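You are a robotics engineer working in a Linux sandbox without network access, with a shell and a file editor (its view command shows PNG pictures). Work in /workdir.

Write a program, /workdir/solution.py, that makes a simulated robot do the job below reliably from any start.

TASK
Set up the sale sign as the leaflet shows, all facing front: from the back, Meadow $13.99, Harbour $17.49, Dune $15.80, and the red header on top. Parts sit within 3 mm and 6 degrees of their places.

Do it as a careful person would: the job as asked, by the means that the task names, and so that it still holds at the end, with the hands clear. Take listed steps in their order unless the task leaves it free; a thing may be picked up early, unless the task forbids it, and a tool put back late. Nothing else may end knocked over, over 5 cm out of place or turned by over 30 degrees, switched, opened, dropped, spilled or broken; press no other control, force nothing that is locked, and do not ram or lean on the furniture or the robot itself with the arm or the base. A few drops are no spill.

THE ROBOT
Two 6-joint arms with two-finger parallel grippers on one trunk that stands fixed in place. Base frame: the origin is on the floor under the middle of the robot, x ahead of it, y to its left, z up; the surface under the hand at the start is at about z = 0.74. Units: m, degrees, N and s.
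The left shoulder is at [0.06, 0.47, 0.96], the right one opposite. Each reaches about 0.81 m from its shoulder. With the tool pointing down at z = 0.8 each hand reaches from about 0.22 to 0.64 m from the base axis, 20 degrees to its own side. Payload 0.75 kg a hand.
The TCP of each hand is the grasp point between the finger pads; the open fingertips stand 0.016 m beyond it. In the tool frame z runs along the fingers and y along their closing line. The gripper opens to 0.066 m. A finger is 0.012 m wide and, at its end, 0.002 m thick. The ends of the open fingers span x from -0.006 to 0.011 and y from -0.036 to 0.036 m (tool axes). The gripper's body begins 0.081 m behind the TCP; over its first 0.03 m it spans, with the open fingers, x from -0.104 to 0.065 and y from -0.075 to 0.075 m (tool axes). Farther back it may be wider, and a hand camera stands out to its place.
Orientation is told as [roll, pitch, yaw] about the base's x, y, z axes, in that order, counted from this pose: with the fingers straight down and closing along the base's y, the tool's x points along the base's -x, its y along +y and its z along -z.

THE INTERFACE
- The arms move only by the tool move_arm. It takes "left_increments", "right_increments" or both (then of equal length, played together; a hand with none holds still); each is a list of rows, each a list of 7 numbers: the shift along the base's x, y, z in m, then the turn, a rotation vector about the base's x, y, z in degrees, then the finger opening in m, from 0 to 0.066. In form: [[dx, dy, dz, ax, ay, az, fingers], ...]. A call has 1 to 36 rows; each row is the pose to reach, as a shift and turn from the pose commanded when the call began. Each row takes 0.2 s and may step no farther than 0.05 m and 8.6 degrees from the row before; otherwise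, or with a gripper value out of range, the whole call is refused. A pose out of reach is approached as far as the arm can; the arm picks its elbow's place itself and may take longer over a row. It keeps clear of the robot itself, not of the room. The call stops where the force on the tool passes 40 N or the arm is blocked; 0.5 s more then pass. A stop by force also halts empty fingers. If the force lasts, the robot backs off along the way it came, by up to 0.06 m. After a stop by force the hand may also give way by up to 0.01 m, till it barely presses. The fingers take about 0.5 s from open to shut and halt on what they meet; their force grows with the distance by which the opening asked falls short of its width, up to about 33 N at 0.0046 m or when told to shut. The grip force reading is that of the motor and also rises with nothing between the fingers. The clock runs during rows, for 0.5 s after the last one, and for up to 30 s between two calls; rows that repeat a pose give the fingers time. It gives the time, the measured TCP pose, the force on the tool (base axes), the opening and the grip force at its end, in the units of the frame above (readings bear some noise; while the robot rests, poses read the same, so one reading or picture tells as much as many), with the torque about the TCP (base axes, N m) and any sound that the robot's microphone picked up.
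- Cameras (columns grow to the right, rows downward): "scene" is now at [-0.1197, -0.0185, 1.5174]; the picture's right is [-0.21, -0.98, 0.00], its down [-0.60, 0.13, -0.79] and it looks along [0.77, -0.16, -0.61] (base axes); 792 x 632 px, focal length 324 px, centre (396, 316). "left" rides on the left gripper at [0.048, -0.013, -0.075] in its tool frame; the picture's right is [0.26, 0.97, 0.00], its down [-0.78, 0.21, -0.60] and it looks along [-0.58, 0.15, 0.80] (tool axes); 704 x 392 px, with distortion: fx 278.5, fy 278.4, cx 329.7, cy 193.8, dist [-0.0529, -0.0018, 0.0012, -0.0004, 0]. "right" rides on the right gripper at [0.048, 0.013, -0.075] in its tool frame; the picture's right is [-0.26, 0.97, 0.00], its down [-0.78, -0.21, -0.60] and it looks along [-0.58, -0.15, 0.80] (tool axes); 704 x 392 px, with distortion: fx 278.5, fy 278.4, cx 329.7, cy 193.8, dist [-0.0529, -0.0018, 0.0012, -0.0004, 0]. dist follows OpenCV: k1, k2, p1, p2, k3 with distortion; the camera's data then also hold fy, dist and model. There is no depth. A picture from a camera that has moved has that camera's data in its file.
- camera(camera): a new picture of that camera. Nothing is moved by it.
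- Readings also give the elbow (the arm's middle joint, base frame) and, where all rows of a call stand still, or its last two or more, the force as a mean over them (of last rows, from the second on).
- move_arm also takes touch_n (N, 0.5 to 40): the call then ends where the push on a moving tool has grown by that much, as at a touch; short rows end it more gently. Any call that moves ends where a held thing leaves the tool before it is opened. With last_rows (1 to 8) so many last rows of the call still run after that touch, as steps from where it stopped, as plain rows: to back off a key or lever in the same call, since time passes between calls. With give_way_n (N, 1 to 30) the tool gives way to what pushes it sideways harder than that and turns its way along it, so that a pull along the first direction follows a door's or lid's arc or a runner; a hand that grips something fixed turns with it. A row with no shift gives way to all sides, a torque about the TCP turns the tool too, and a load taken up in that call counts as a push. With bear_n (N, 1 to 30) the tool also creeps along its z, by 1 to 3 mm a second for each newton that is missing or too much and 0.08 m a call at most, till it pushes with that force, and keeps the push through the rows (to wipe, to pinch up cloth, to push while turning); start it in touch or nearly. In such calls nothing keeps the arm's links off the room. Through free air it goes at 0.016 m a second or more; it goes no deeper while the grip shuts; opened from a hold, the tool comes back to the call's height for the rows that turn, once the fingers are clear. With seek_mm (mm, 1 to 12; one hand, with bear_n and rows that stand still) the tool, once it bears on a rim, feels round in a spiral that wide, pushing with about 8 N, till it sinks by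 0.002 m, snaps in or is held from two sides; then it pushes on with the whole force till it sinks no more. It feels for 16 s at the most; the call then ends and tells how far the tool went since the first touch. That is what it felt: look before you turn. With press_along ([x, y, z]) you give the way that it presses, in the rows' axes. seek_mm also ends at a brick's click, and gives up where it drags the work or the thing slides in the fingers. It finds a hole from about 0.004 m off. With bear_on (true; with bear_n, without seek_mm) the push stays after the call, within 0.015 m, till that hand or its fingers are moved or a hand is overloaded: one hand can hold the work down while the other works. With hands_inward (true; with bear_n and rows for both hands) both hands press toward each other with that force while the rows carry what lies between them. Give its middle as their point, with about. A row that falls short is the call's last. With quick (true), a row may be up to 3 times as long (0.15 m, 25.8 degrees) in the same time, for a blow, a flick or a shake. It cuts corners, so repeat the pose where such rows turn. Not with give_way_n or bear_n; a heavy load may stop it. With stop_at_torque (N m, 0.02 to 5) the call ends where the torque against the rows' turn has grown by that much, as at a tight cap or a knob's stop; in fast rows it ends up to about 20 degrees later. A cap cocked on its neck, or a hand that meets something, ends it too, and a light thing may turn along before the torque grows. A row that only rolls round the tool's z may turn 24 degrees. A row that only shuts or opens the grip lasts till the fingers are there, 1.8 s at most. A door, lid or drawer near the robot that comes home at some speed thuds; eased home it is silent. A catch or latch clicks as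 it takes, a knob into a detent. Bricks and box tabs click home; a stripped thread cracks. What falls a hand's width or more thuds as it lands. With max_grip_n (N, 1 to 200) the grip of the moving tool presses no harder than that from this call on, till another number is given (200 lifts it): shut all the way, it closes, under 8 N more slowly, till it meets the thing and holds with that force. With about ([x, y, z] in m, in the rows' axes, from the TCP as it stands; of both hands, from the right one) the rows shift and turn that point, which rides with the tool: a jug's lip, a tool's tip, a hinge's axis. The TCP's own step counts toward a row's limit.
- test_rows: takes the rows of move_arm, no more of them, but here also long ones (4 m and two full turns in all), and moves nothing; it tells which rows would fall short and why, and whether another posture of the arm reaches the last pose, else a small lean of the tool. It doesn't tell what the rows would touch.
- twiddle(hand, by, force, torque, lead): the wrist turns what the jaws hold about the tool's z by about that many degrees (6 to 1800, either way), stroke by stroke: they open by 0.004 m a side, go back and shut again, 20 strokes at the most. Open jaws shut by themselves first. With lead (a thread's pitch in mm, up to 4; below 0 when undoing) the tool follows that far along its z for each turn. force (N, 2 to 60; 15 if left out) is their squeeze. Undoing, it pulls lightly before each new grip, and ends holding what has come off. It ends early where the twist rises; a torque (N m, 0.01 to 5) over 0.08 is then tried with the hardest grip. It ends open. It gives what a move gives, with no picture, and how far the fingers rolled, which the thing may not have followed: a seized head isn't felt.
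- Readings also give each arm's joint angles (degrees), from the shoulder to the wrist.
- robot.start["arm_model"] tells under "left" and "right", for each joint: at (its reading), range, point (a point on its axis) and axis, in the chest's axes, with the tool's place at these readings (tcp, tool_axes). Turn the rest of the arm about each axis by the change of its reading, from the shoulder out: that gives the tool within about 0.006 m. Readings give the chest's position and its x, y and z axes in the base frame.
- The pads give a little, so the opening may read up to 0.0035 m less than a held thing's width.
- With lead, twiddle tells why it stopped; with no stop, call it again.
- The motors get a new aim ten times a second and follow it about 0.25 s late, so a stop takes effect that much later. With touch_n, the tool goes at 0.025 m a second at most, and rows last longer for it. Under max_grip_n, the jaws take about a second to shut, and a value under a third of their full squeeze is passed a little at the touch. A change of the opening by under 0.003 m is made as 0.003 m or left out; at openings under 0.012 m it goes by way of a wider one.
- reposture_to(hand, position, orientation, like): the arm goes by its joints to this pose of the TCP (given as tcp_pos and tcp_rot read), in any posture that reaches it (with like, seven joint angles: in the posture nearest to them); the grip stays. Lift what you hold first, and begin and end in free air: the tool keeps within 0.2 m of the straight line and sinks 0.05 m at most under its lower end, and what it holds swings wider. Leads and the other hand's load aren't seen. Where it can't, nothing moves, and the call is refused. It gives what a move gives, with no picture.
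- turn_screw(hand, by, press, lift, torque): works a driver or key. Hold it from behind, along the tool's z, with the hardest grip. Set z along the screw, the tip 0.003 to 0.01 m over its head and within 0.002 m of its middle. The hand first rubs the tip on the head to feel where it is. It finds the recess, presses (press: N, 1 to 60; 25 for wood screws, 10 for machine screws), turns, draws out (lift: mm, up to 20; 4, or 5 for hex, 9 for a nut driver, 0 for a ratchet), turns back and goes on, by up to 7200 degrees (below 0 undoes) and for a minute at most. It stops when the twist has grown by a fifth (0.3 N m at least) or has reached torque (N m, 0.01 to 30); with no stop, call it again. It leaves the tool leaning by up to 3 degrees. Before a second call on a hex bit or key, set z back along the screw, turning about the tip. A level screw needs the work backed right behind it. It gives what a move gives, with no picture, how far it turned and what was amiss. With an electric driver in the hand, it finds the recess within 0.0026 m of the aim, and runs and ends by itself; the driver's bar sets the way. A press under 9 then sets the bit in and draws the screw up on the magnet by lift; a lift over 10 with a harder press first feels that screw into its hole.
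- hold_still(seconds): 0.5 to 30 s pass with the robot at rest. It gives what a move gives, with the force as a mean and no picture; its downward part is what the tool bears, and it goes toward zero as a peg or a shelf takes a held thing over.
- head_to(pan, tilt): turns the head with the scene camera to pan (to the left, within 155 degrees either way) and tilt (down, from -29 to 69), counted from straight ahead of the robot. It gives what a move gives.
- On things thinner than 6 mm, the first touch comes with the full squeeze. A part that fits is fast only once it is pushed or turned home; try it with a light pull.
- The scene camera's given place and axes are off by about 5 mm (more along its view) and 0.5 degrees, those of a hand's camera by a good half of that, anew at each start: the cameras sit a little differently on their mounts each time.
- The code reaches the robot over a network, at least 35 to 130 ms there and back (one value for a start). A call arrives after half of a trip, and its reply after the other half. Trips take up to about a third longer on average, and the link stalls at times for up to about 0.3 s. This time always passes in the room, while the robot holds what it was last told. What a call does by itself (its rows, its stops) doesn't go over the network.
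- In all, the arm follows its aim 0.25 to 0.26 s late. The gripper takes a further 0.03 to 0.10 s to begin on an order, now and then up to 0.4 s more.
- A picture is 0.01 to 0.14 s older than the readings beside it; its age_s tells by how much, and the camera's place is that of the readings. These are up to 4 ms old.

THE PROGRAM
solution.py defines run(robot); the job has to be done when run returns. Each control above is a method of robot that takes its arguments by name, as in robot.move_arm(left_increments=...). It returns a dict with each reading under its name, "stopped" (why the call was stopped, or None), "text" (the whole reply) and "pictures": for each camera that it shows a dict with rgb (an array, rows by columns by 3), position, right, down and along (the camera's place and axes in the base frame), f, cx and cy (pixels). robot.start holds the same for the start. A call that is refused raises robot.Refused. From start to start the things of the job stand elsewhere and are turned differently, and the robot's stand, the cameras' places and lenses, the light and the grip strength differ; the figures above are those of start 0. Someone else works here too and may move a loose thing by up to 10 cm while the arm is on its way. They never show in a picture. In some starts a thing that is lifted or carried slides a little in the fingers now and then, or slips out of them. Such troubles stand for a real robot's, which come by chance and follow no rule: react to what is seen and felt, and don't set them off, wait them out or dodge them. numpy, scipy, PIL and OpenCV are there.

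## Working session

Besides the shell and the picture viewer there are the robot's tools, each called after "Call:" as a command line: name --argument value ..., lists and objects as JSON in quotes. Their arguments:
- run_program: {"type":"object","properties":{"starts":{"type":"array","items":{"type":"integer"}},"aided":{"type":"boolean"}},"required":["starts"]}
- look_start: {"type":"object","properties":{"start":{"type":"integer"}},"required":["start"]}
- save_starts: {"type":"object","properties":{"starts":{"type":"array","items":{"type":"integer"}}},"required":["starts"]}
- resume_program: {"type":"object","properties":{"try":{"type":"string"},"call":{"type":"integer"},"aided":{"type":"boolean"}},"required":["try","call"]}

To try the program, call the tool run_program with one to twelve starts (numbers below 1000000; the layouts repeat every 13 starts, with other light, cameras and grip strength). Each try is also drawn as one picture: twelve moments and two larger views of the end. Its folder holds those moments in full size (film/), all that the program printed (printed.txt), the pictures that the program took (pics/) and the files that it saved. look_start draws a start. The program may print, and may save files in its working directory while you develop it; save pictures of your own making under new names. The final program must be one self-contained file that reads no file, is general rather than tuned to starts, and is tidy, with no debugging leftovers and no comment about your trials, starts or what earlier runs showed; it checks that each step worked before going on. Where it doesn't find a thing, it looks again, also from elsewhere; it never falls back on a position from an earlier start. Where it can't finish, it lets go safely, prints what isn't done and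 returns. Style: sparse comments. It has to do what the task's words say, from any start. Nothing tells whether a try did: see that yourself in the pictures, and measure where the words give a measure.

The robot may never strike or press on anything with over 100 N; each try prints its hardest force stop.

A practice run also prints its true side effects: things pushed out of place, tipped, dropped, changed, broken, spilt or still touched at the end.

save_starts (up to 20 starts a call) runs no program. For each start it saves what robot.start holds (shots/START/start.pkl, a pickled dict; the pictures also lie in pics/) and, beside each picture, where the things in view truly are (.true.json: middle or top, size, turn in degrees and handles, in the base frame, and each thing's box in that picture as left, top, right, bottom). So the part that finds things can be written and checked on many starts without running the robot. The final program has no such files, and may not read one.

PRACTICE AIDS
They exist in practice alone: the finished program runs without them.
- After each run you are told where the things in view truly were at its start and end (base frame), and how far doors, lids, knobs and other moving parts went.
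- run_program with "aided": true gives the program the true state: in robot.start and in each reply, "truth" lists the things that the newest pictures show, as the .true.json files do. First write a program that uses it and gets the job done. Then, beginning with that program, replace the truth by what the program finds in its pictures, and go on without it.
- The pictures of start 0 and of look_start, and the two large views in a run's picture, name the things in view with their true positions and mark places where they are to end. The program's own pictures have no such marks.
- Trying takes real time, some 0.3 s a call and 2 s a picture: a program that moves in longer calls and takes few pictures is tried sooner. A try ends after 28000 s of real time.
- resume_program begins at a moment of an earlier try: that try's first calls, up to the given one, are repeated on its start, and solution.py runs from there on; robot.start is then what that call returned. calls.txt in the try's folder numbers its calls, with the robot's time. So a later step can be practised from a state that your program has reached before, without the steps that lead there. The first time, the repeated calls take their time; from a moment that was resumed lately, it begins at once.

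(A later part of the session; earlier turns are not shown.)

```bash
cd /workdir; cat src/a_base.py src/e_parts.py src/f_arm.py
```

```text
"""Set up the sale sign: three rows of a style block and four digits, then the header."""
import itertools

import cv2
import numpy as np
from numpy.linalg import inv, norm
from scipy.spatial.transform import Rotation

MM = 1e-3
DEG = np.pi / 180
TABLE_Z = 0.74
RNG = np.random.default_rng(0)


# ---------------------------------------------------------------- frames

def pose(p=(0, 0, 0), R=np.eye(3)):
    R, p = np.asarray(R, float), np.asarray(p, float)
    M = np.zeros(np.broadcast_shapes(R.shape[:-2], p.shape[:-1]) + (4, 4))
    M[..., :3, :3], M[..., :3, 3], M[..., 3, 3] = R, p, 1
    return M


def rot(axis, angle):
    c, s = np.cos(angle), np.sin(angle)
    i, j = (axis + 1) % 3, (axis + 2) % 3
    R = np.zeros(np.shape(angle) + (3, 3))
    R[..., axis, axis] = 1
    R[..., i, i], R[..., i, j], R[..., j, i], R[..., j, j] = c, -s, s, c
    return R


def turn(axis, angle):
    return pose(R=rot(axis, angle))


def twist(x):
    x = np.asarray(x, float)
    return pose(x[..., :3], Rotation.from_rotvec(x[..., 3:]).as_matrix())


def untwist(M):
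    return np.concatenate([M[..., :3, 3], Rotation.from_matrix(M[..., :3, :3]).as_rotvec()], -1)


def apply(M, P):
    return np.asarray(P, float) @ np.swapaxes(M[..., :3, :3], -1, -2) + (M[..., None, :3, 3] if np.ndim(P) > 1 else M[..., :3, 3])


def shifted(M, d):
    return pose(d) @ M


def yaw_of(M):
    return np.arctan2(M[1, 0] - M[0, 1], M[0, 0] + M[1, 1])


def tilt_of(M):
    return np.arccos(np.clip(M[2, 2], -1, 1))


def angle_between(A, B):
    return norm(untwist(inv(A) @ B)[..., 3:], axis=-1)


def unit(v):
    return v / np.maximum(norm(v, axis=-1, keepdims=True), 1e-12)


def spread(shift, angle):
    """Covariance of a pose, from standard deviations in mm and degrees."""
    return np.diag(np.r_[np.ones(3) * shift * MM, np.ones(3) * angle * DEG] ** 2)


def moved_cov(cov, M):
    """A pose covariance of frame A, told in the frame B = A @ M."""
    Rt, p = M[:3, :3].T, M[:3, 3]
    A = np.block([[Rt, -Rt @ np.cross(np.eye(3), p)], [np.zeros((3, 3)), Rt]])
    return A @ cov @ A.T


def grid(*axes):
    return np.array(list(itertools.product(*axes)), float)
ROWS = [(2, "meadow", "1399"), (1, "harbour", "1749"), (0, "dune", "1580")]
WANTED = [name for _, block, price in ROWS for name in (block, *price)]
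DIGITS = [name for name in PRINTS if name.isdigit()]
BLOCKS = ["meadow", "harbour", "dune"]
PART_HEIGHT = 28 * MM
HOLDER_FLOOR = 6 * MM
BEVEL = 1.1 * MM
GRAZING = 0.2
FACES = Rotation.create_group("O").as_matrix()
UNDERLINE = rectangle(-9.8 * MM, 0, 0, 0.75 * MM, 7.95 * MM)


def resting(M):
    """The turn from a part's frame to the one of its 24 frames that is most nearly upright."""
    return pose(R=FACES[np.argmax((M[:3, :3] @ FACES)[:, 2, 2] + 1e-6 * np.trace(FACES, axis1=1, axis2=2))])


def levelled(M):
    """A measured pose without its tilt, if that is small enough to be noise."""
    face = resting(M)
    return pose(M[:3, 3], rot(2, yaw_of(M @ face))) @ inv(face) if tilt_of(M @ face) < 3.5 * DEG else M


def bitmap(name):
    return np.array([[int(c) / 9 for c in row] for row in PRINTS[name].split()], np.float32)


def top_print(digit, P):
    """The darkness of a cube's top at these points."""
    uv = np.stack([7 - P[..., 1] / MM, 10 - P[..., 0] / MM], -1)
    line = np.clip((UNDERLINE[2, :2] - UNDERLINE.mean(0)[:2] - np.abs(P[..., :2] - UNDERLINE.mean(0)[:2])) / MM + 0.5, 0, 1)
    return sample(np.pad(bitmap(digit), 1), uv) + 0.8 * line.prod(-1)


def contrast(feature, marked, unmarked):
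    marked, unmarked = np.concatenate(marked), np.concatenate(unmarked)
    return feature, np.r_[marked, unmarked], np.r_[np.ones(len(marked)), np.zeros(len(unmarked))]


class Part(Model):
    """A box with its origin in its middle, x to its back and z to its top. A bare one leaves out the prints."""
    coarsest = 4

    def __init__(self, name, bare=False):
        super().__init__()
        self.name, self.bare = name, bare
        self.half = np.array([13, 13, 14] if name in DIGITS else [13, 28, 14] if name in BLOCKS else [3, 100, 35]) * MM
        if bare:
            self.half = np.where(self.half < 0.02, 13.5 * MM, self.half)
        self.least_likeness, self.least_support = (0.6, 0.66) if name in DIGITS else (0.5, 0.66) if name in BLOCKS else (0.65, 0.6)
        axes, r = np.eye(3), self.half - BEVEL
        for k, a, b in itertools.product(range(3), (1, -1), (1, -1)):
            u, v = a * axes[k - 1], b * axes[k - 2]
            self.add_line((u + v - axes[k]) * r, (u + v + axes[k]) * r, (u, v), min(r[k] / 2.5, max(2 * MM, r[k] / 20)))
        self.rim = len(self.edge)
        self.symmetries = FACES[np.isclose(np.abs(FACES) @ self.half, self.half).all(1)]
        if bare:
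            self.least_likeness, self.least_support = 0.45, 0.66
        elif name in DIGITS:
            self.print_digit()
        elif name in BLOCKS:
            top, front = bitmap(name + " top").ravel(), bitmap(name + " front").ravel()
            across = np.arange(25, -26, -2)
            self.add_shade("light", grid(np.arange(11, -12, -2), across, [14]) * MM, -top, UP)
            self.add_shade("light", grid(np.arange(11, -2, -2), across, [-13])[:, ::-1] * MM, -front, FRONT)
        else:
            self.coarsest, self.least_facing, self.clear_margin = 8, 0.3, 0.28
            P = grid(np.arange(21.25, -4, -2.5), np.arange(92.5, -93, -2.5), [-3])[:, ::-1] * MM
            self.add_shade("light", P, np.pad(bitmap(name), 2).ravel(), FRONT)

    def print_digit(self):
        def on_front(P):
            return np.c_[np.full(len(P), -self.half[0]), 0.94 * P[:, 1], 0.94 * P[:, 0] + 3.4 * MM]

        fine = cv2.resize(np.pad(bitmap(self.name), 2), None, fx=10, fy=10, interpolation=cv2.INTER_CUBIC)
        for contour in cv2.findContours((fine > 0.48).astype(np.uint8), cv2.RETR_LIST, cv2.CHAIN_APPROX_NONE)[0]:
            column, row = (contour[:, 0].T - 4.5) / 10
            P = np.c_[11 - row, 8 - column, np.full(len(row), 14)] * MM
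            for a, b in zip(P[:-8:14], P[8::14]):
                self.add_line(a, b, (UP, UP), 1, 1)
                self.add_line(*on_front(np.array([a, b])), (FRONT, FRONT), 1, 1)
        self.add_outline(UNDERLINE + self.half[2] * UP, UP, 2.6 * MM, 1)
        P = grid(np.arange(-11.3, 12, 1.5), np.arange(-10.5, 11, 1.5), [14]) * MM
        self.add_shade("light", P, -top_print(self.name, P), UP)
        P = P[P[:, 0] > -8.5 * MM]
        self.add_shade("light", on_front(P), -top_print(self.name, P), FRONT)

    def rounded_edges(self, eye):
        """The way from each rounded edge's axis to where it is seen, and how squarely its two faces meet the eye."""
        ray, sides = unit(eye - self.edge[:self.rim]), self.sides[:self.rim]
        low, high = np.sort(np.einsum("nkj,nj->nk", sides, ray), 1).T
        ridge, out = unit(sides.sum(1)), unit(np.cross(self.along[:self.rim], ray))
        return np.where(low[:, None] < GRAZING, out * np.sign((out * ridge).sum(1))[:, None], ridge), low, high

    def edges_from(self, eye):
        P, keep = super().edges_from(eye)
        out, low, high = self.rounded_edges(eye)
        keep[:self.rim] = (low * high < 0) | (low > GRAZING)
        return np.r_[P[:self.rim] + BEVEL * out, P[self.rim:]], keep

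    def shades_from(self, eye):
        """The prints, and the colour on both sides of the outline, but for grazing faces. Failing both, the edges."""
        groups = super().shades_from(eye)
        out, low, high = self.rounded_edges(eye)
        P = self.edge[:self.rim] + BEVEL * out
        out = out * np.clip(norm(eye - P, axis=1, keepdims=True) / 130, 0.6 * MM, 3 * MM)
        outline = low * high < 0
        if self.name not in DIGITS:
            within = [(P - d * out)[(low < GRAZING) & (high > GRAZING)] for d in (1, 2.6)]
            groups.insert(0, contrast(self.name, within, [(P + d * out)[outline] for d in (1, 2.6)]))
        return groups or [contrast("edges", [P[outline | (low > GRAZING)]], [(P + d * out)[outline] for d in (-3, 3, 6)])]

    def corners(self):
        return grid(*np.c_[-self.half, self.half])


class Assembly(Stand):
    """The stand with the parts that sit in it, which are its clearest marks."""

    def __init__(self, seats):
        super().__init__()
        self.play = 0.03 * MM * len(seats)
        self.members = [(MODELS[seat.name], seat.pose[:3, 3]) for seat in seats]
        self.along = np.concatenate([self.along] + [model.along for model, _ in self.members])
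        self.sign = np.concatenate([self.sign] + [model.sign for model, _ in self.members])

    def edges_from(self, eye):
        edges = [super().edges_from(eye)]
        for model, p in self.members:
            P, keep = model.edges_from(eye - p)
            edges.append((P + p, keep & (P[:, 2] > -4 * MM)))
        return map(np.concatenate, zip(*edges))


MODELS = {name: Part(name) for name in DIGITS + BLOCKS + ["header"]}
BARE = {name: Part(name, bare=True) for name in DIGITS + BLOCKS}
STAND = Stand()
DISC = np.array([p for p in grid(range(-12, 13), range(-12, 13)) if norm(p) < 12.4])
DIGIT_TURNS = np.arange(36) * 10 * DEG


def standardised(rows):
    return unit(rows - rows.mean(-1, keepdims=True))


DIGIT_VIEWS = standardised(np.array([[top_print(digit, DISC @ rot(2, a)[:2, :2] * MM) for a in DIGIT_TURNS] for digit in DIGITS]))


def level_view(pic, height, step=MM, radius=0.33):
    """The picture as seen from above on the surface height(P): points, pixels, and where it is seen well."""
    ticks = np.arange(-radius, radius, step)
    eye = pic.cam[:3, 3]
    P = np.dstack([*np.meshgrid(eye[0] + ticks, eye[1] + ticks, indexing="ij"), np.zeros((len(ticks),) * 2)])
    P[..., 2] = height(P)
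    local = apply(inv(pic.cam), P)
    uv = pic.project(local)
    distance = norm(local, axis=2)
    good = (sample(pic.free, uv) > 0.99) & (local[..., 2] > 0.45 * distance) & (distance < radius) & (eye[2] - P[..., 2] > 0.33 * distance)
    return P, uv, good


def digit_guesses(pic, ground):
    """Rough poses of the upright cubes in a picture, each with its likeliest digits."""
    P, uv, good = level_view(pic, lambda P: ground(P) + PART_HEIGHT)
    grey = sample(pic.grey, uv)
    white = cv2.morphologyEx(grey, cv2.MORPH_CLOSE, np.ones((7, 7)))
    dark = (1 - grey / (white + 1)) * good
    ink = cv2.GaussianBlur(dark * (white > 0.45 * np.percentile(pic.grey, 90)), (0, 0), 4.5)
    peaks = (ink == cv2.dilate(ink, np.ones((13, 13)))) & (ink > 0.08) & (cv2.blur(1. * good, (25, 25)) > 0.85)
    peaks[:20] = peaks[-20:] = peaks[:, :20] = peaks[:, -20:] = False
    shifts, guesses = grid(range(-5, 6), range(-5, 6)).astype(int), []
    for peak in np.argwhere(peaks):
        at = (peak + shifts[:, None] + DISC).astype(int)
        scores = DIGIT_VIEWS @ standardised(dark[at[..., 0], at[..., 1]]).T
        best = np.unravel_index(scores.argmax(), scores.shape)
        if scores[best] > 0.6:
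            order = np.argsort(-scores.max((1, 2)))[:3]
            guess = []
            for i in order[scores.max((1, 2))[order] > scores[best] - 0.1]:
                a, s = np.unravel_index(scores[i].argmax(), scores[i].shape)
                guess.append((DIGITS[i], pose(P[tuple(peak + shifts[s])] - PART_HEIGHT / 2 * UP, rot(2, DIGIT_TURNS[a]))))
            guesses.append(guess)
    return guesses


def cube_guesses(pic, ground):
    """Rough poses of bright squares at the height of a cube's top."""
    P, uv, good = level_view(pic, lambda P: ground(P) + PART_HEIGHT - MM)
    edges = sample(pic.feature("edges"), uv) * good
    bright = cv2.blur(1. * good * (sample(pic.grey, uv) > 0.5 * np.percentile(pic.grey, 90)), (21, 21)) > 0.7
    scores, turns = [], np.arange(0, 90, 7.5) * DEG
    for a in turns:
        size = np.abs(grid(range(-27, 28), range(-27, 28)) @ rot(2, a)[:2, :2]).max(1).reshape(55, 55)
        rim, beside = 1. * (np.abs(size - 13) < 1.2), 1. * (np.abs(np.abs(size - 13) - 4) < 1.2)
        scores.append(cv2.filter2D(edges, -1, rim / rim.sum() - beside / beside.sum()) * bright)
    score = np.max(scores, 0)
    peaks = np.argwhere((score == cv2.dilate(score, np.ones((9, 9)))) & (score > 0.2))
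    return [pose(P[i, j] - (PART_HEIGHT / 2 - MM) * UP, rot(2, turns[np.argmax([s[i, j] for s in scores])]))
            for i, j in sorted(peaks, key=lambda at: -score[tuple(at)])]


def colour_guesses(pic, name, ground):
    """Rough places of the patches that have a part's colour and about its size."""
    half = MODELS[name].half
    count, _, stats, centres = cv2.connectedComponentsWithStats((pic.feature(name, 1) * pic.free > 0.4).astype(np.uint8))
    places = []
    for area, centre in sorted(zip(stats[1:, 4], map(tuple, centres[1:])), reverse=True)[:4]:
        p = pic.on_level([centre], TABLE_Z + half[2])[0]
        p = pic.on_level([centre], ground(p) + half[2] + (HOLDER_FLOOR if name == "header" else 0))[0]
        size = area * (norm(p - pic.cam[:3, 3]) / pic.f[0]) ** 2 / (4 * half[1] * half[2])
        if 0.15 < size < 3:
            places.append(p)
    return places


class Sighting:
    """A model fitted to a picture: its pose in the base frame, and how well it explains the picture."""

    def __init__(self, pic, model, fit, screens=()):
        self.model, self.fit, self.pose = model, fit, pic.cam @ fit.K
        groups = open_groups(model, inv(fit.K)[:3, 3], screens)
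        self.likeness = likeness(pic, groups, fit.K, 0) if groups else 0
        self.score = self.likeness + 0.5 * fit.support
        margin = min(self.likeness - model.least_likeness, fit.support - model.least_support)
        self.good, self.clear = margin > 0, margin > model.clear_margin


# ---------------------------------------------------------------- an arm

OPEN = 0.066
PAD = np.array([4.9, 0, 13]) * MM
LIMITS = np.array([[-85, -95, -69, -165, 12, -165], [85, 69, 70, 165, 120, 165]]) * DEG
REACH, TRUNK_ROOM = 0.602, 0.135
MIDDLE_POSTURE = np.array([0, 0.6, -0.2, 0, 1, 0])


class Mishap(Exception):
    """A move was stopped, or a thing is not where it should be."""


def box_points(low, high, step=16):
    axes = [np.linspace(a, b, int(np.ceil((b - a) / step)) + 1) for a, b in zip(low, high)]
    P = grid(*axes)
    return P[((P == low) | (P == high)).any(1)] * MM


# The hand without its fingers, in the tool frame: rail, camera, second camera, wrist.
BODY = np.concatenate([box_points((-30, -75, -115), (30, 75, -81)), box_points((38, -21, -90), (65, 21, -69)),
                       box_points((-112, -22, -150), (-30, 22, -94)), box_points((-35, -30, -230), (35, 30, -110), 24)])
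FINGER = np.concatenate([BLADE[:4] + t * (BLADE[4:] - BLADE[:4]) for t in (0, 0.1, 0.2, 0.35, 0.5, 0.75)] + [ROOT])


def tool_pose(p, tilt=0, yaw=0):
    """The tool's pose with its pads at p, pointing down, then tilted away from the robot and turned."""
    return pose(p, rot(2, yaw) @ rot(1, -np.asarray(tilt)) @ DOWN) @ pose(-PAD)


def corrected(hand, q, errors):
    """The tool's true pose at these readings. errors: the joints' offsets and gains, and a shift of the tool."""
    return forward(hand, q + errors[..., :6] + errors[..., 6:12] * (q - MIDDLE_POSTURE)) @ pose(errors[..., 12:])


def squared(in_tool):
    """How a part sits in the hand once the closing fingers have aligned it."""
    axes = np.r_[in_tool[:3, :3].T, -in_tool[:3, :3].T]
    R = Rotation.align_vectors([LEFT], [axes[axes[:, 1].argmax()]])[0].as_matrix()
    M = pose(PAD, R) @ pose(-PAD) @ in_tool
    return shifted(M, -M[1, 3] * LEFT)


class Arm:
    def __init__(self, robot, hand):
        self.robot, self.hand = robot, hand
        self.side = 1 if hand == "left" else -1
        self.errors = np.zeros(15)
        self.held = None
        self.note(robot.start)
        self.opening = OPEN
        self.aim = self.resting_aim()
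        self.nominal_mount = self.mount = inv(forward(hand, self.q)) @ Picture(robot.start["pictures"][hand]).told

    def note(self, reply):
        angles = Rotation.from_euler("xyz", reply[self.hand + "_tcp_rot"], degrees=True)
        self.q = joints(self.hand, pose(reply[self.hand + "_tcp_pos"], angles.as_matrix() @ DOWN))
        self.gap = reply[self.hand + "_finger_gap"]

    @property
    def pose(self):
        return corrected(self.hand, self.q, self.errors)

    def resting_aim(self):
        return forward(self.hand, self.q - np.mean(dead_band(self.q), 0))

    def readings_for(self, T):
        q = joints(self.hand, T @ pose(-self.errors[12:]))
        return (q - self.errors[:6] + self.errors[6:12] * MIDDLE_POSTURE) / (1 + self.errors[6:12])

    def send(self, aims, **options):
        """Play absolute aims as rows."""
        for i in range(0, len(aims), 36):
            part = np.array(aims[i:i + 36])
            turns = Rotation.from_matrix(part[:, :3, :3] @ self.aim[:3, :3].T).as_rotvec(degrees=True)
            rows = np.c_[part[:, :3, 3] - self.aim[:3, 3], turns, np.full(len(part), self.opening)]
            try:
                reply = self.robot.move_arm(**{self.hand + "_increments": rows.tolist()}, **options)
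            except self.robot.Refused as refusal:
                raise Mishap(f"a move of the {self.hand} arm was refused: {refusal}")
            self.note(reply)
            self.aim = part[-1]
            if reply["stopped"]:
                self.aim = self.resting_aim()
                self.restate_aim()
                raise Mishap(reply["stopped"])

    def follow(self, path):
        """Move through true poses, leading each joint by what its friction and load will hold it back."""
        q, aims = self.q, [self.aim]
        lag = q - joints(self.hand, self.aim)
        for i, goal in enumerate(self.readings_for(np.array(path))):
            goal = np.clip(goal, *(LIMITS + np.array([[-4, -4, -4, -4, -4, -4], [4, 0.8, 4, 4, 4, 4]]) * DEG))
            forwards, backwards = dead_band(goal)
            if i == 0 and len(path) < 3:
                forwards, backwards = np.minimum(forwards, lag), np.maximum(backwards, lag)
            change = (np.where(goal > q, forwards, backwards) - lag) * np.minimum(np.abs(goal - q) / (0.12 * DEG), 1)
            if abs(change[1]) > 0.8 * DEG:
                aims += list(between(aims[-1], forward(self.hand, q - lag - 0.85 * change), 0.048, 8.4 * DEG))
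            q, lag = goal, lag + change
            aims += list(between(aims[-1], forward(self.hand, q - lag), 0.048, 8.4 * DEG))
        self.send(aims[1:] + aims[-1:])

    def line(self, *poses, step=0.012):
        self.follow(np.concatenate([between(A, B, step, 4 * DEG) for A, B in zip((self.pose,) + poses, poses)]))

    def miss(self, T):
        return norm(apply(self.pose, PAD) - apply(T, PAD))

    def settle(self, T, tolerance):
        for _ in range(2):
            if self.miss(T) > tolerance or angle_between(self.pose, T) > DEG:
                self.line(T)

    def relax(self):
        """Stop pressing on what the tool touches."""
        lag = np.clip(self.q - joints(self.hand, self.aim), *dead_band(self.q))
        self.send(list(between(self.aim, forward(self.hand, self.q - lag), 0.02)))

    def set_opening(self, opening, **options):
        self.opening = float(np.clip(opening, 0, OPEN))
        self.send([self.aim], **options)

    def grip(self, thing):
        self.set_opening(0, max_grip_n=200)
        thing.place(self, squared(inv(self.pose) @ thing.pose))
        self.held, thing.handled = thing, True

    def release(self, opening):
        self.held.place(self, self.held.in_tool)
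        self.held = None
        self.set_opening(opening)

    def restate_aim(self):
        """Tell the robot an absolute aim where the arm is, so that errors of the increments don't add up."""
        aim = self.resting_aim()
        angles = Rotation.from_matrix(aim[:3, :3] @ DOWN).as_euler("xyz", degrees=True)
        try:
            self.note(self.robot.reposture_to(hand=self.hand, position=aim[:3, 3].tolist(), orientation=angles.tolist()))
            self.aim = aim
        except self.robot.Refused:
            pass

    def picture(self, sides=(1, -1)):
        pic = Picture(self.robot.camera(camera=self.hand)["pictures"][self.hand])
        pic.cam = self.pose @ self.mount
        self.hide_fingers(pic, sides)
        return pic

    def hide_fingers(self, pic, sides):
        for hull in fingers(BLADE, self.gap, sides) + fingers(ROOT, self.gap, sides):
            pic.hide(apply(inv(self.mount), hull))

    def find_mount(self):
        """Fit the camera's place on the hand to the outline of the open fingers."""
        pic = self.picture(sides=())
        K, model = inv(self.nominal_mount), Fingertips(self.gap)
        fits = [track(pic, model, K @ pose(shift), moved_cov(spread(3, 0.1), K), reaches=(8, 5, 3, 2, 2), anchor=K)
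                for shift in grid(*[range(-6, 7, 4)] * 3) * MM]
        best = max(fits, key=lambda fit: fit.support)
        if best.support > 0.75:
            self.mount = inv(best.K)
        return best.support > 0.75
```

```bash
cd /workdir; cat src/g_world.py
```

```text
# ---------------------------------------------------------------- what is where

STEP_BOXES = [(pose(((x0 + x1) / 2, 0, z / 2)), np.array([(x1 - x0) / 2, HALF_WIDTH, z / 2]))
              for x0, x1, z in zip(STEP_X, STEP_X[1:], STEP_Z)]
PART_BOXES = [(pose((x + POCKET_X, y, z + 6 * MM)), np.r_[half, 15 * MM])
              for x, z in zip(STEP_X[:3], STEP_Z) for y, half in zip(POCKET_Y, POCKET_HALF)]
PART_BOXES.append((pose((SLOT_X, 0, STEP_Z[3] + 0.03)), np.r_[SLOT_HALF, 0.03]))
LEAFLET_LEAN = turn(1, 29 * DEG)
LEAFLET_BOX = pose((0.003, 0, 0.15)), np.array([0.005, 0.218, 0.155])
HOLDER_BOX = pose((0, 0, -0.031)), np.array([0.022, 0.06, 0.01])
CELLS = grid(np.arange(0.25, 0.85, 0.02), np.arange(-0.75, 0.76, 0.02), [TABLE_Z + PART_HEIGHT])
ERROR_SPREAD = np.r_[np.full(6, 3 * DEG), np.full(6, 0.4 * DEG), np.full(3, 3 * MM)]


def best_pose(pic, groups, poses, blur):
    scores = np.concatenate([likeness(pic, groups, inv(pic.cam) @ part, blur) for part in np.array_split(poses, 20)])
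    return poses[scores.argmax()], scores.max()


def whitener(cov):
    return np.linalg.cholesky(inv(cov)).T


class Thing:
    """A part or the stand, placed by where it was in a hand's frame at certain joint readings."""

    def __init__(self, model, arm, in_tool):
        self.model, self.name = model, getattr(model, "name", "stand")
        self.seat, self.handled, self.votes = None, False, 0
        self.place(arm, in_tool)

    def place(self, arm, in_tool):
        self.arm, self.q, self.in_tool = arm, arm.q, in_tool
        self.doubt, self.sighted, self.or_at = spread(4, 3), False, None
        self.refresh()

    def refresh(self):
        self.pose = corrected(self.arm.hand, self.q, self.arm.errors) @ self.in_tool


class Calibration:
    """The errors of both arms' readings, from views of the stand and of parts that stand on the table."""

    def __init__(self, arms, stand):
        self.arms = arms
        self.marks = [[] for _ in arms]
        self.guess = np.r_[arms[0].errors, arms[1].errors, stand[:2, 3], yaw_of(stand)]
        self.spread = np.r_[ERROR_SPREAD, ERROR_SPREAD, 15 * MM, 15 * MM, 3 * DEG]
        self.x = self.guess.copy()

    def add(self, arm, fit, height=None):
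        in_tool = arm.mount @ fit.K
        cov = inv(fit.info + np.eye(6)) + moved_cov(spread(1, 0.3), in_tool) + spread(0.3, 0.1 if height is None else 0.5)
        weight = np.zeros((6, 6))
        told = slice(0, 6) if height is None else slice(2, 5)
        weight[told, told] = whitener(cov[told, told])
        self.marks[self.arms.index(arm)].append((arm.q, in_tool, weight, height or 0))

    def residuals(self, x):
        stand = pose(np.c_[x[:, 30:32], np.full(len(x), TABLE_Z)], rot(2, x[:, 32]))[:, None]
        out = []
        for i, (arm, marks) in enumerate(zip(self.arms, self.marks)):
            if marks:
                q, in_tool, weight, height = map(np.array, zip(*marks))
                M = corrected(arm.hand, q, x[:, None, 15 * i:15 * i + 15]) @ in_tool
                D = inv(stand) @ M
                r = np.stack([D[..., 0, 3], D[..., 1, 3], D[..., 2, 3] - height, D[..., 2, 1], -D[..., 2, 0], D[..., 1, 0]], -1)
                out.append(np.einsum("nij,mnj->mni", weight, r))
        return np.concatenate(out, 1)

    def solve(self):
        for scale in (30, 3, 3) if sum(map(len, self.marks)) < 40 else (3,):
            r = self.residuals(np.r_[[self.x], self.x + 1e-6 * np.eye(33)])
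            w = np.repeat(1 / (1 + (norm(r[0], axis=1) / scale) ** 2), 6)
            J, r = (r[1:] - r[0]).reshape(33, -1) / 1e-6, r[0].ravel()
            self.x -= np.linalg.solve((J * w) @ J.T + np.diag(self.spread ** -2), J @ (w * r) + (self.x - self.guess) / self.spread ** 2)
        for i, arm in enumerate(self.arms):
            arm.errors = self.x[15 * i:15 * i + 15]


class World:
    def __init__(self, arms):
        self.arms = arms
        self.things = []
        self.fixtures = []
        self.stand = self.stand_view = self.header = self.holder = self.calibration = None
        self.seen = np.zeros(len(CELLS), bool)
        self.last_places = {}

    def loose(self, name):
        return [thing for thing in self.things if thing.name == name and not thing.seat]

    def lacking(self):
        names = [thing.name for thing in self.things]
        return {name for name in WANTED if names.count(name) < WANTED.count(name)}

    def forget(self, thing):
        """The part is no longer where it was: the table around there has to be searched again."""
        self.things = [other for other in self.things if other is not thing]
        self.last_places[thing.name] = thing.pose[:3, 3]
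        self.seen &= norm(CELLS[:, :2] - thing.pose[:2, 3], axis=1) > 0.25

    def find_stand(self, pic):
        """The stand and the leaflet, roughly, in a picture of the head's camera."""
        eye = pic.cam[:3, 3] - (0.47, 0, TABLE_Z)
        groups = [(feature, P[::2], values[::2]) for feature, P, values in open_groups(STAND, eye, PART_BOXES)]
        places = grid(np.arange(0.25, 0.72, 0.012), np.arange(-0.45, 0.45, 0.012), [TABLE_Z])
        rough, _ = best_pose(pic, groups, np.concatenate([pose(places, rot(2, a * DEG)) for a in range(-24, 25, 12)]), 2)
        fit = locate(pic, STAND, inv(pic.cam) @ rough, spread(np.array([8, 8, 1]), np.array([0.2, 0.2, 4])), PART_BOXES)
        if Sighting(pic, STAND, fit, PART_BOXES).likeness < 0.5:
            return False
        found = pic.cam @ fit.K
        self.stand = pose((*found[:2, 3], TABLE_Z), rot(2, yaw_of(found)))
        self.calibration, self.stand_view = Calibration(self.arms, self.stand), None
        printed = [("light", grid(np.arange(0.28, 0.01, -0.02), np.arange(0.2, -0.21, -0.02), [0])[:, ::-1], -bitmap("leaflet").ravel())]
        places = grid(np.arange(0.23, 0.36, 0.006), np.arange(-0.25, 0.25, 0.006), [0])
        poses = np.concatenate([self.stand @ pose(places, rot(2, a * DEG)) @ LEAFLET_LEAN for a in (-4, 0, 4)])
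        leaflet, score = best_pose(pic, printed, poses, 1)
        if score < 0.4:
            leaflet = self.stand @ pose((0.27, 0, 0)) @ LEAFLET_LEAN
        self.fixtures = [(inv(self.stand) @ leaflet @ LEAFLET_BOX[0], LEAFLET_BOX[1])] + STEP_BOXES
        return True

    def find_header(self, pic):
        """The upright header, roughly, in a picture of the head's camera."""
        model, found = MODELS["header"], []
        in_slot = apply(self.stand, (SLOT_X, 0, STEP_Z[3] - SLOT_DEPTH + model.half[2]))
        for p in colour_guesses(pic, "header", self.ground) + [in_slot]:
            places = p + grid(np.arange(-30, 31, 6), np.arange(-30, 31, 6), [0]) * MM
            poses = np.concatenate([pose(places, rot(2, a * DEG)) for a in range(-78, 79, 6)])
            rough, _ = best_pose(pic, model.shades_from(pic.cam[:3, 3] - p), poses, 1)
            cov = spread(np.array([4, 4, 0.5]), np.array([0.3, 0.3, 3]))
            found.append(Sighting(pic, model, track(pic, model, inv(pic.cam) @ rough, cov, (), (2, 2, 2))))
        best, arm = max(found, key=lambda s: s.score), self.arms[1]
        if best.likeness < 0.4:
            return False
        in_tool = inv(arm.pose) @ best.pose
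        self.holder = self.holder or Thing(model, arm, in_tool)
        self.header = self.header or Thing(model, arm, in_tool)
        self.header.place(arm, in_tool)
        self.header.doubt = spread(np.array([12, 12, 4]), np.array([1.5, 1.5, 3]))
        self.things = [thing for thing in self.things if thing is not self.header] + [self.header]
        return True

    def boxes(self, without=None, fixtures=True):
        boxes = [(thing.pose, thing.model.half) for thing in self.things if thing is not without]
        if self.holder is not None and not (without and without.name == "header"):
            boxes.append((self.holder.pose @ HOLDER_BOX[0], HOLDER_BOX[1]))
        return boxes + [(self.stand @ M, half) for M, half in self.fixtures if fixtures]

    def screens(self, pic, M, size, without=None, fixtures=True):
        """The boxes that may hide something of that size at M, in its frame."""
        eye, near = pic.cam[:3, 3], []
        for box, half in self.boxes(without, fixtures):
            t = np.clip((box[:3, 3] - eye) @ (M[:3, 3] - eye) / norm(M[:3, 3] - eye) ** 2, 0, 1)
            if norm(eye + t * (M[:3, 3] - eye) - box[:3, 3]) < size + norm(half) and not (
                    fixtures and norm(box[:3, 3] - M[:3, 3]) < 18 * MM and half.max() < 0.03):
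                near.append((inv(M) @ box, half))
        return near

    def ground(self, P):
        local = apply(inv(self.stand), P)
        step = stand_height(local, False)
        return TABLE_Z + np.where(step > 0, step - POCKET_DEPTH / 2, 0)

    def sight(self, pic, model, M, cov, without=None, coarse=False):
        screens = self.screens(pic, M, norm(model.half), without)
        K = inv(pic.cam) @ M
        fit = locate(pic, model, K, cov, screens, 1) if coarse else track(pic, model, K, cov, screens, (3, 2, 2, 2))
        return Sighting(pic, model, fit, screens)

    def resight(self, pic, thing, M, cov):
        """A known part where it is expected: first by its edges alone, then by a wider search."""
        def merit(sighting):
            x = untwist(inv(M) @ sighting.pose)
            return sighting.score - 0.002 * x @ np.linalg.solve(cov, x)

        best = self.sight(pic, thing.model, M, cov, thing)
        for _ in range(2):
            if not best.clear:
                best = max(best, self.sight(pic, thing.model, M, cov, thing, True), key=merit)
        return best

    def see_stand(self, arm, pic):
        K = inv(pic.cam) @ self.stand
        points = apply(K, STAND.edge)
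        if ((sample(pic.free, pic.project(points)) > 0.9) & (norm(points, axis=1) < 0.3) & (points[:, 2] > 0.02)).sum() < 200:
            return None
        model = Assembly([thing.seat for thing in self.things if thing.seat])
        screens = [(inv(self.stand) @ thing.pose, thing.model.half - 1.2 * MM * bool(thing.seat)) for thing in self.things
                   if norm(thing.pose[:3, 3] - self.stand[:3, 3]) < 0.35]
        lever = inv(arm.pose) @ self.stand
        known = bool(self.calibration.marks[self.arms.index(arm)])
        fit = track(pic, model, K, moved_cov(spread(3, 1), lever), screens, (6, 4, 3, 2, 2))
        for shift, angle in ((3, 1), (4, 1.5), (10, 3)) if known else ((10, 3),) * 5:
            if fit.support < 0.8:
                fit = max(fit, locate(pic, model, K, moved_cov(spread(shift, angle), lever), screens, 1), key=lambda f: f.support)
        return fit if fit.support > 0.66 and fit.count > 130 else None

    def see_held(self, arm, pic):
        """Measure how the held part sits in the fingers. It can slide and pivot there, but stays square between them."""
        thing, best = arm.held, None
        for slip in (1, 3, 3):
            cov = moved_cov(spread(np.array([3 * slip, 0.4, 3 * slip]), np.array([1, 4 * slip, 1])), pose(-PAD) @ thing.in_tool)
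            sighting = self.resight(pic, thing, arm.pose @ squared(thing.in_tool), cov)
            in_tool = arm.mount @ sighting.fit.K
            error = squared(in_tool) @ inv(in_tool)
            if (sighting.good or sighting.fit.support > 0.85) and norm(apply(error, PAD) - PAD) < 2 * MM and angle_between(error, np.eye(4)) < 6 * DEG:
                best = sighting if best is None or sighting.score > best.score else best
                if best.clear:
                    break
        if best:
            thing.place(arm, arm.mount @ best.fit.K)
        pic.hide(apply(inv(arm.mount) @ thing.in_tool, thing.model.corners()), 3)
        return best

    def see_lean(self, arm, thing):
        """Which way and how far the header leans between the open fingers, and whether that is seen well."""
        pic, foot = arm.picture(), pose(-thing.model.half * UP)
        guesses = inv(pic.cam) @ thing.pose @ foot @ turn(1, np.arange(-18, 19, 3) * DEG) @ inv(foot)
        best = max((track(pic, thing.model, K, spread(2, 0.7), reaches=(8, 5, 3, 2, 2)) for K in guesses), key=lambda fit: fit.support)
        return (pic.cam @ best.K)[:3, 2] * [1, 1, 0], best.support > 0.65

    def discover(self, pic):
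        found = [max((self.sight(pic, MODELS[name], M, spread(5, 3)) for name, M in guess), key=lambda s: s.score)
                 for guess in digit_guesses(pic, self.ground)]
        for name in BLOCKS:
            known = [thing for thing in self.things if thing.name == name]
            if not any(thing.seat or thing is arm.held for thing in known for arm in self.arms):
                places = [thing.pose[:3, 3] for thing in known if not thing.model.bare]
                found += self.discover_block(pic, MODELS[name], turn(2, np.array([-25, 25, 0, -65, 65, 180, 130, -130]) * DEG), places)
        return [s for s in found + self.discover_tumbled(pic) if s.good and self.on_ground(s)]

    def on_ground(self, sighting):
        return abs(apply(sighting.pose, sighting.model.corners())[:, 2].min() - self.ground(sighting.pose[:3, 3])) < 14 * MM

    def discover_block(self, pic, model, turns, known=()):
        for p in colour_guesses(pic, model.name, self.ground):
            if norm(p - pic.cam[:3, 3]) < 0.34 and all(norm(place - p) > model.half[1] for place in known):
                for M in shifted(turns, p + (np.abs(turns[:, 2, :3]) @ model.half - model.half[2])[:, None] * UP):
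                    cov = moved_cov(spread(np.array([8, 8, 3]), np.array([2, 2, 18])), pose(R=rot(2, -yaw_of(M @ resting(M))) @ M[:3, :3]))
                    sighting = self.sight(pic, model, M, cov, coarse=True)
                    if sighting.clear and sighting.fit.count > 55:
                        return [sighting]
        return []

    def discover_tumbled(self, pic):
        """Parts that have gone missing may lie on any face, so they are sought by their shape."""
        lost, found = self.lacking() & set(self.last_places), []
        turns = turn(2, np.array([-60, 0, 60]) * DEG)
        for name in lost & set(BLOCKS):
            found += self.discover_block(pic, BARE[name], np.r_[turns, turns @ turn(0, np.pi / 2)])
        if lost - set(BLOCKS):
            def unclaimed(p):
                return norm(p - pic.cam[:3, 3]) < 0.27 and all(norm(p - thing.pose[:3, 3]) > 22 * MM for thing in self.things)

            for M in [M for M in cube_guesses(pic, self.ground) if unclaimed(M[:3, 3])][:8]:
                name = min(lost - set(BLOCKS), key=lambda name: norm(self.last_places[name] - M[:3, 3]))
                sighting = self.sight(pic, BARE[name], M, spread(np.array([3, 3, 2]), np.array([3, 3, 5])), coarse=True)
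                if sighting.clear and sighting.fit.count > 70 and unclaimed(sighting.pose[:3, 3]):
                    return found + [sighting]
        return found

    def orient(self, pic, thing):
        """Vote on which way round a tumbled part lies, by where its prints are seen and where they are not."""
        turns = thing.model.symmetries
        K = inv(thing.arm.mount) @ thing.in_tool @ pose(R=turns)
        for feature, P, values, normal in MODELS[thing.name].shades:
            facing = unit(inv(K)[:, :3, 3] - P.mean(0)) @ normal > 0.25
            in_view = sample(pic.free, pic.project(apply(K, P))).mean(1) > 0.7
            thing.votes = thing.votes + facing * in_view * (likeness(pic, [(feature, P, values)], K, 1) - 0.4)
        best = turns[np.argmax(thing.votes + 0.02 * turns[:, :, 2] @ thing.pose[2, :3] + 0.002 * np.trace(turns, axis1=1, axis2=2))]
        thing.votes = thing.votes[np.einsum("ab,ibc,jac->ij", best, turns, turns).argmax(1)]
        thing.place(thing.arm, thing.in_tool @ pose(R=best))

    def share_in_view(self, pic, thing):
        points = apply(inv(pic.cam) @ thing.pose, thing.model.edge[:thing.model.rim])
        top = thing.model.edge[:thing.model.rim]
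        hidden = unseen(thing.model, top, apply(inv(thing.pose), pic.cam[:3, 3]), self.screens(pic, thing.pose, norm(thing.model.half), thing))
        return np.mean((sample(pic.free, pic.project(points)) > 0.9) & (points[:, 2] > 0.02) & ~hidden)

    def look(self, arm, around=True):
        """Take a picture with the hand's camera and learn what it shows."""
        pic = arm.picture([-arm.side])
        pic.held = self.see_held(arm, pic) if arm.held else None
        arm.hide_fingers(pic, [arm.side])
        pic.stand = self.see_stand(arm, pic)
        if pic.stand:
            self.calibration.add(arm, pic.stand)
            self.stand_view = Thing(STAND, arm, arm.mount @ pic.stand.K)
            self.recalibrate(arm, pic)
        pic.things = self.see_things(arm, pic) if around else []
        return pic

    def see_things(self, arm, pic):
        sightings, confirmed = self.discover(pic), []
        for thing in list(self.things):
            distance = norm(thing.pose[:3, 3] - pic.cam[:3, 3])
            here = [s for s in sightings if norm(s.pose[:3, 3] - thing.pose[:3, 3]) < 18 * MM]
            sightings = [s for s in sightings if s not in here]
            share = self.share_in_view(pic, thing) if distance < (0.4 if thing.name == "header" else 0.26) else 0
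            if share > (0.2 if thing.name == "header" else 0.4) and not any(s.clear and not s.model.bare for s in here):
                here += [self.resight(pic, thing, M, thing.doubt) for M in (thing.pose, thing.or_at) if M is not None]
            fitting = [s for s in here if s.good and (s.model is thing.model or s.clear and not s.model.bare and not thing.seat)]
            if fitting:
                confirmed.append((thing, max(fitting, key=lambda s: (not s.model.bare, s.score))))
            elif share > 0.85 and not thing.seat and max(s.score for s in here) < 0.7:
                self.forget(thing)
        for sighting in sorted(sightings, key=lambda s: (not s.clear, s.model.bare, -s.score)):
            if all(norm(sighting.pose[:3, 3] - s.pose[:3, 3]) > 18 * MM for _, s in confirmed):
                name = sighting.model.name
                self.things = [thing for thing in self.things if name in DIGITS or thing.name != name]
                self.things.append(Thing(sighting.model, arm, np.eye(4)))
                confirmed.append((self.things[-1], sighting))
        for thing, sighting in confirmed:
            thing.model, thing.name = sighting.model, sighting.model.name
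            thing.place(arm, arm.mount @ sighting.fit.K)
            thing.sighted = not thing.model.bare
            on_table = self.ground(thing.pose[:3, 3]) == TABLE_Z and tilt_of(thing.pose) < 6 * DEG
            if thing.name == "header":
                self.holder = self.holder if thing.handled else Thing(thing.model, arm, thing.in_tool)
                thing.doubt = spread(np.array([3, 3, 2]), np.array([0.8, 0.8, 1.2]))
            elif thing.model.bare:
                self.orient(pic, thing)
            elif on_table and sighting.clear and norm(sighting.fit.K[:3, 3]) < 0.26:
                self.calibration.add(arm, sighting.fit, PART_HEIGHT / 2)
        self.recalibrate(arm, pic)
        self.seen |= in_view(pic, pic.cam, CELLS)
        return [thing for thing, _ in confirmed]

    def misfit(self, thing, seat):
        """How far a part is from its seat; 1 is the most that the noise of its last sighting explains."""
        place = self.stand @ seat.nearest(inv(self.stand) @ thing.pose)
        shift, ray = thing.pose[:3, 3] - place[:3, 3], unit(thing.pose[:3, :3] @ apply(inv(thing.in_tool), thing.arm.mount[:3, 3]))
        return max(norm(np.cross(shift, ray)) / (2.2 * MM), abs(shift @ ray) / (4 * MM), angle_between(place, thing.pose) / (4.5 * DEG))

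    def is_at(self, thing, seat):
        """Whether a part is in its seat or on it, if not well."""
        offset = apply(inv(self.stand @ seat.pose), thing.pose[:3, 3])
        return np.all(np.abs(offset) < np.maximum(seat.half, 0.013) + [0, 0, 0.01]) and (seat.name != "header" or tilt_of(thing.pose) < 25 * DEG)

    def recalibrate(self, arm, pic):
        if any(self.calibration.marks):
            self.calibration.solve()
        pic.cam = arm.pose @ arm.mount
        for thing in filter(None, self.things + [self.stand_view, self.holder]):
            thing.refresh()
        if self.stand_view:
            self.stand = self.stand_view.pose
        for thing in self.things:
            if thing.seat and not (pic.stand and thing.arm is arm and thing.q is arm.q):
                thing.pose = self.stand @ thing.seat.pose


def in_view(pic, cams, points):
    """Whether a cube's top at these points would be seen whole and sharp from these camera poses."""
    local = apply(inv(cams), points)
    distance = norm(local, axis=-1)
    return ((sample(pic.inner(), pic.project(local)) > 0.9) & (distance < 0.29) & (local[..., 2] > 0.55 * distance)
            & (cams[..., 2, 3, None] - points[:, 2] > 0.5 * distance))
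```

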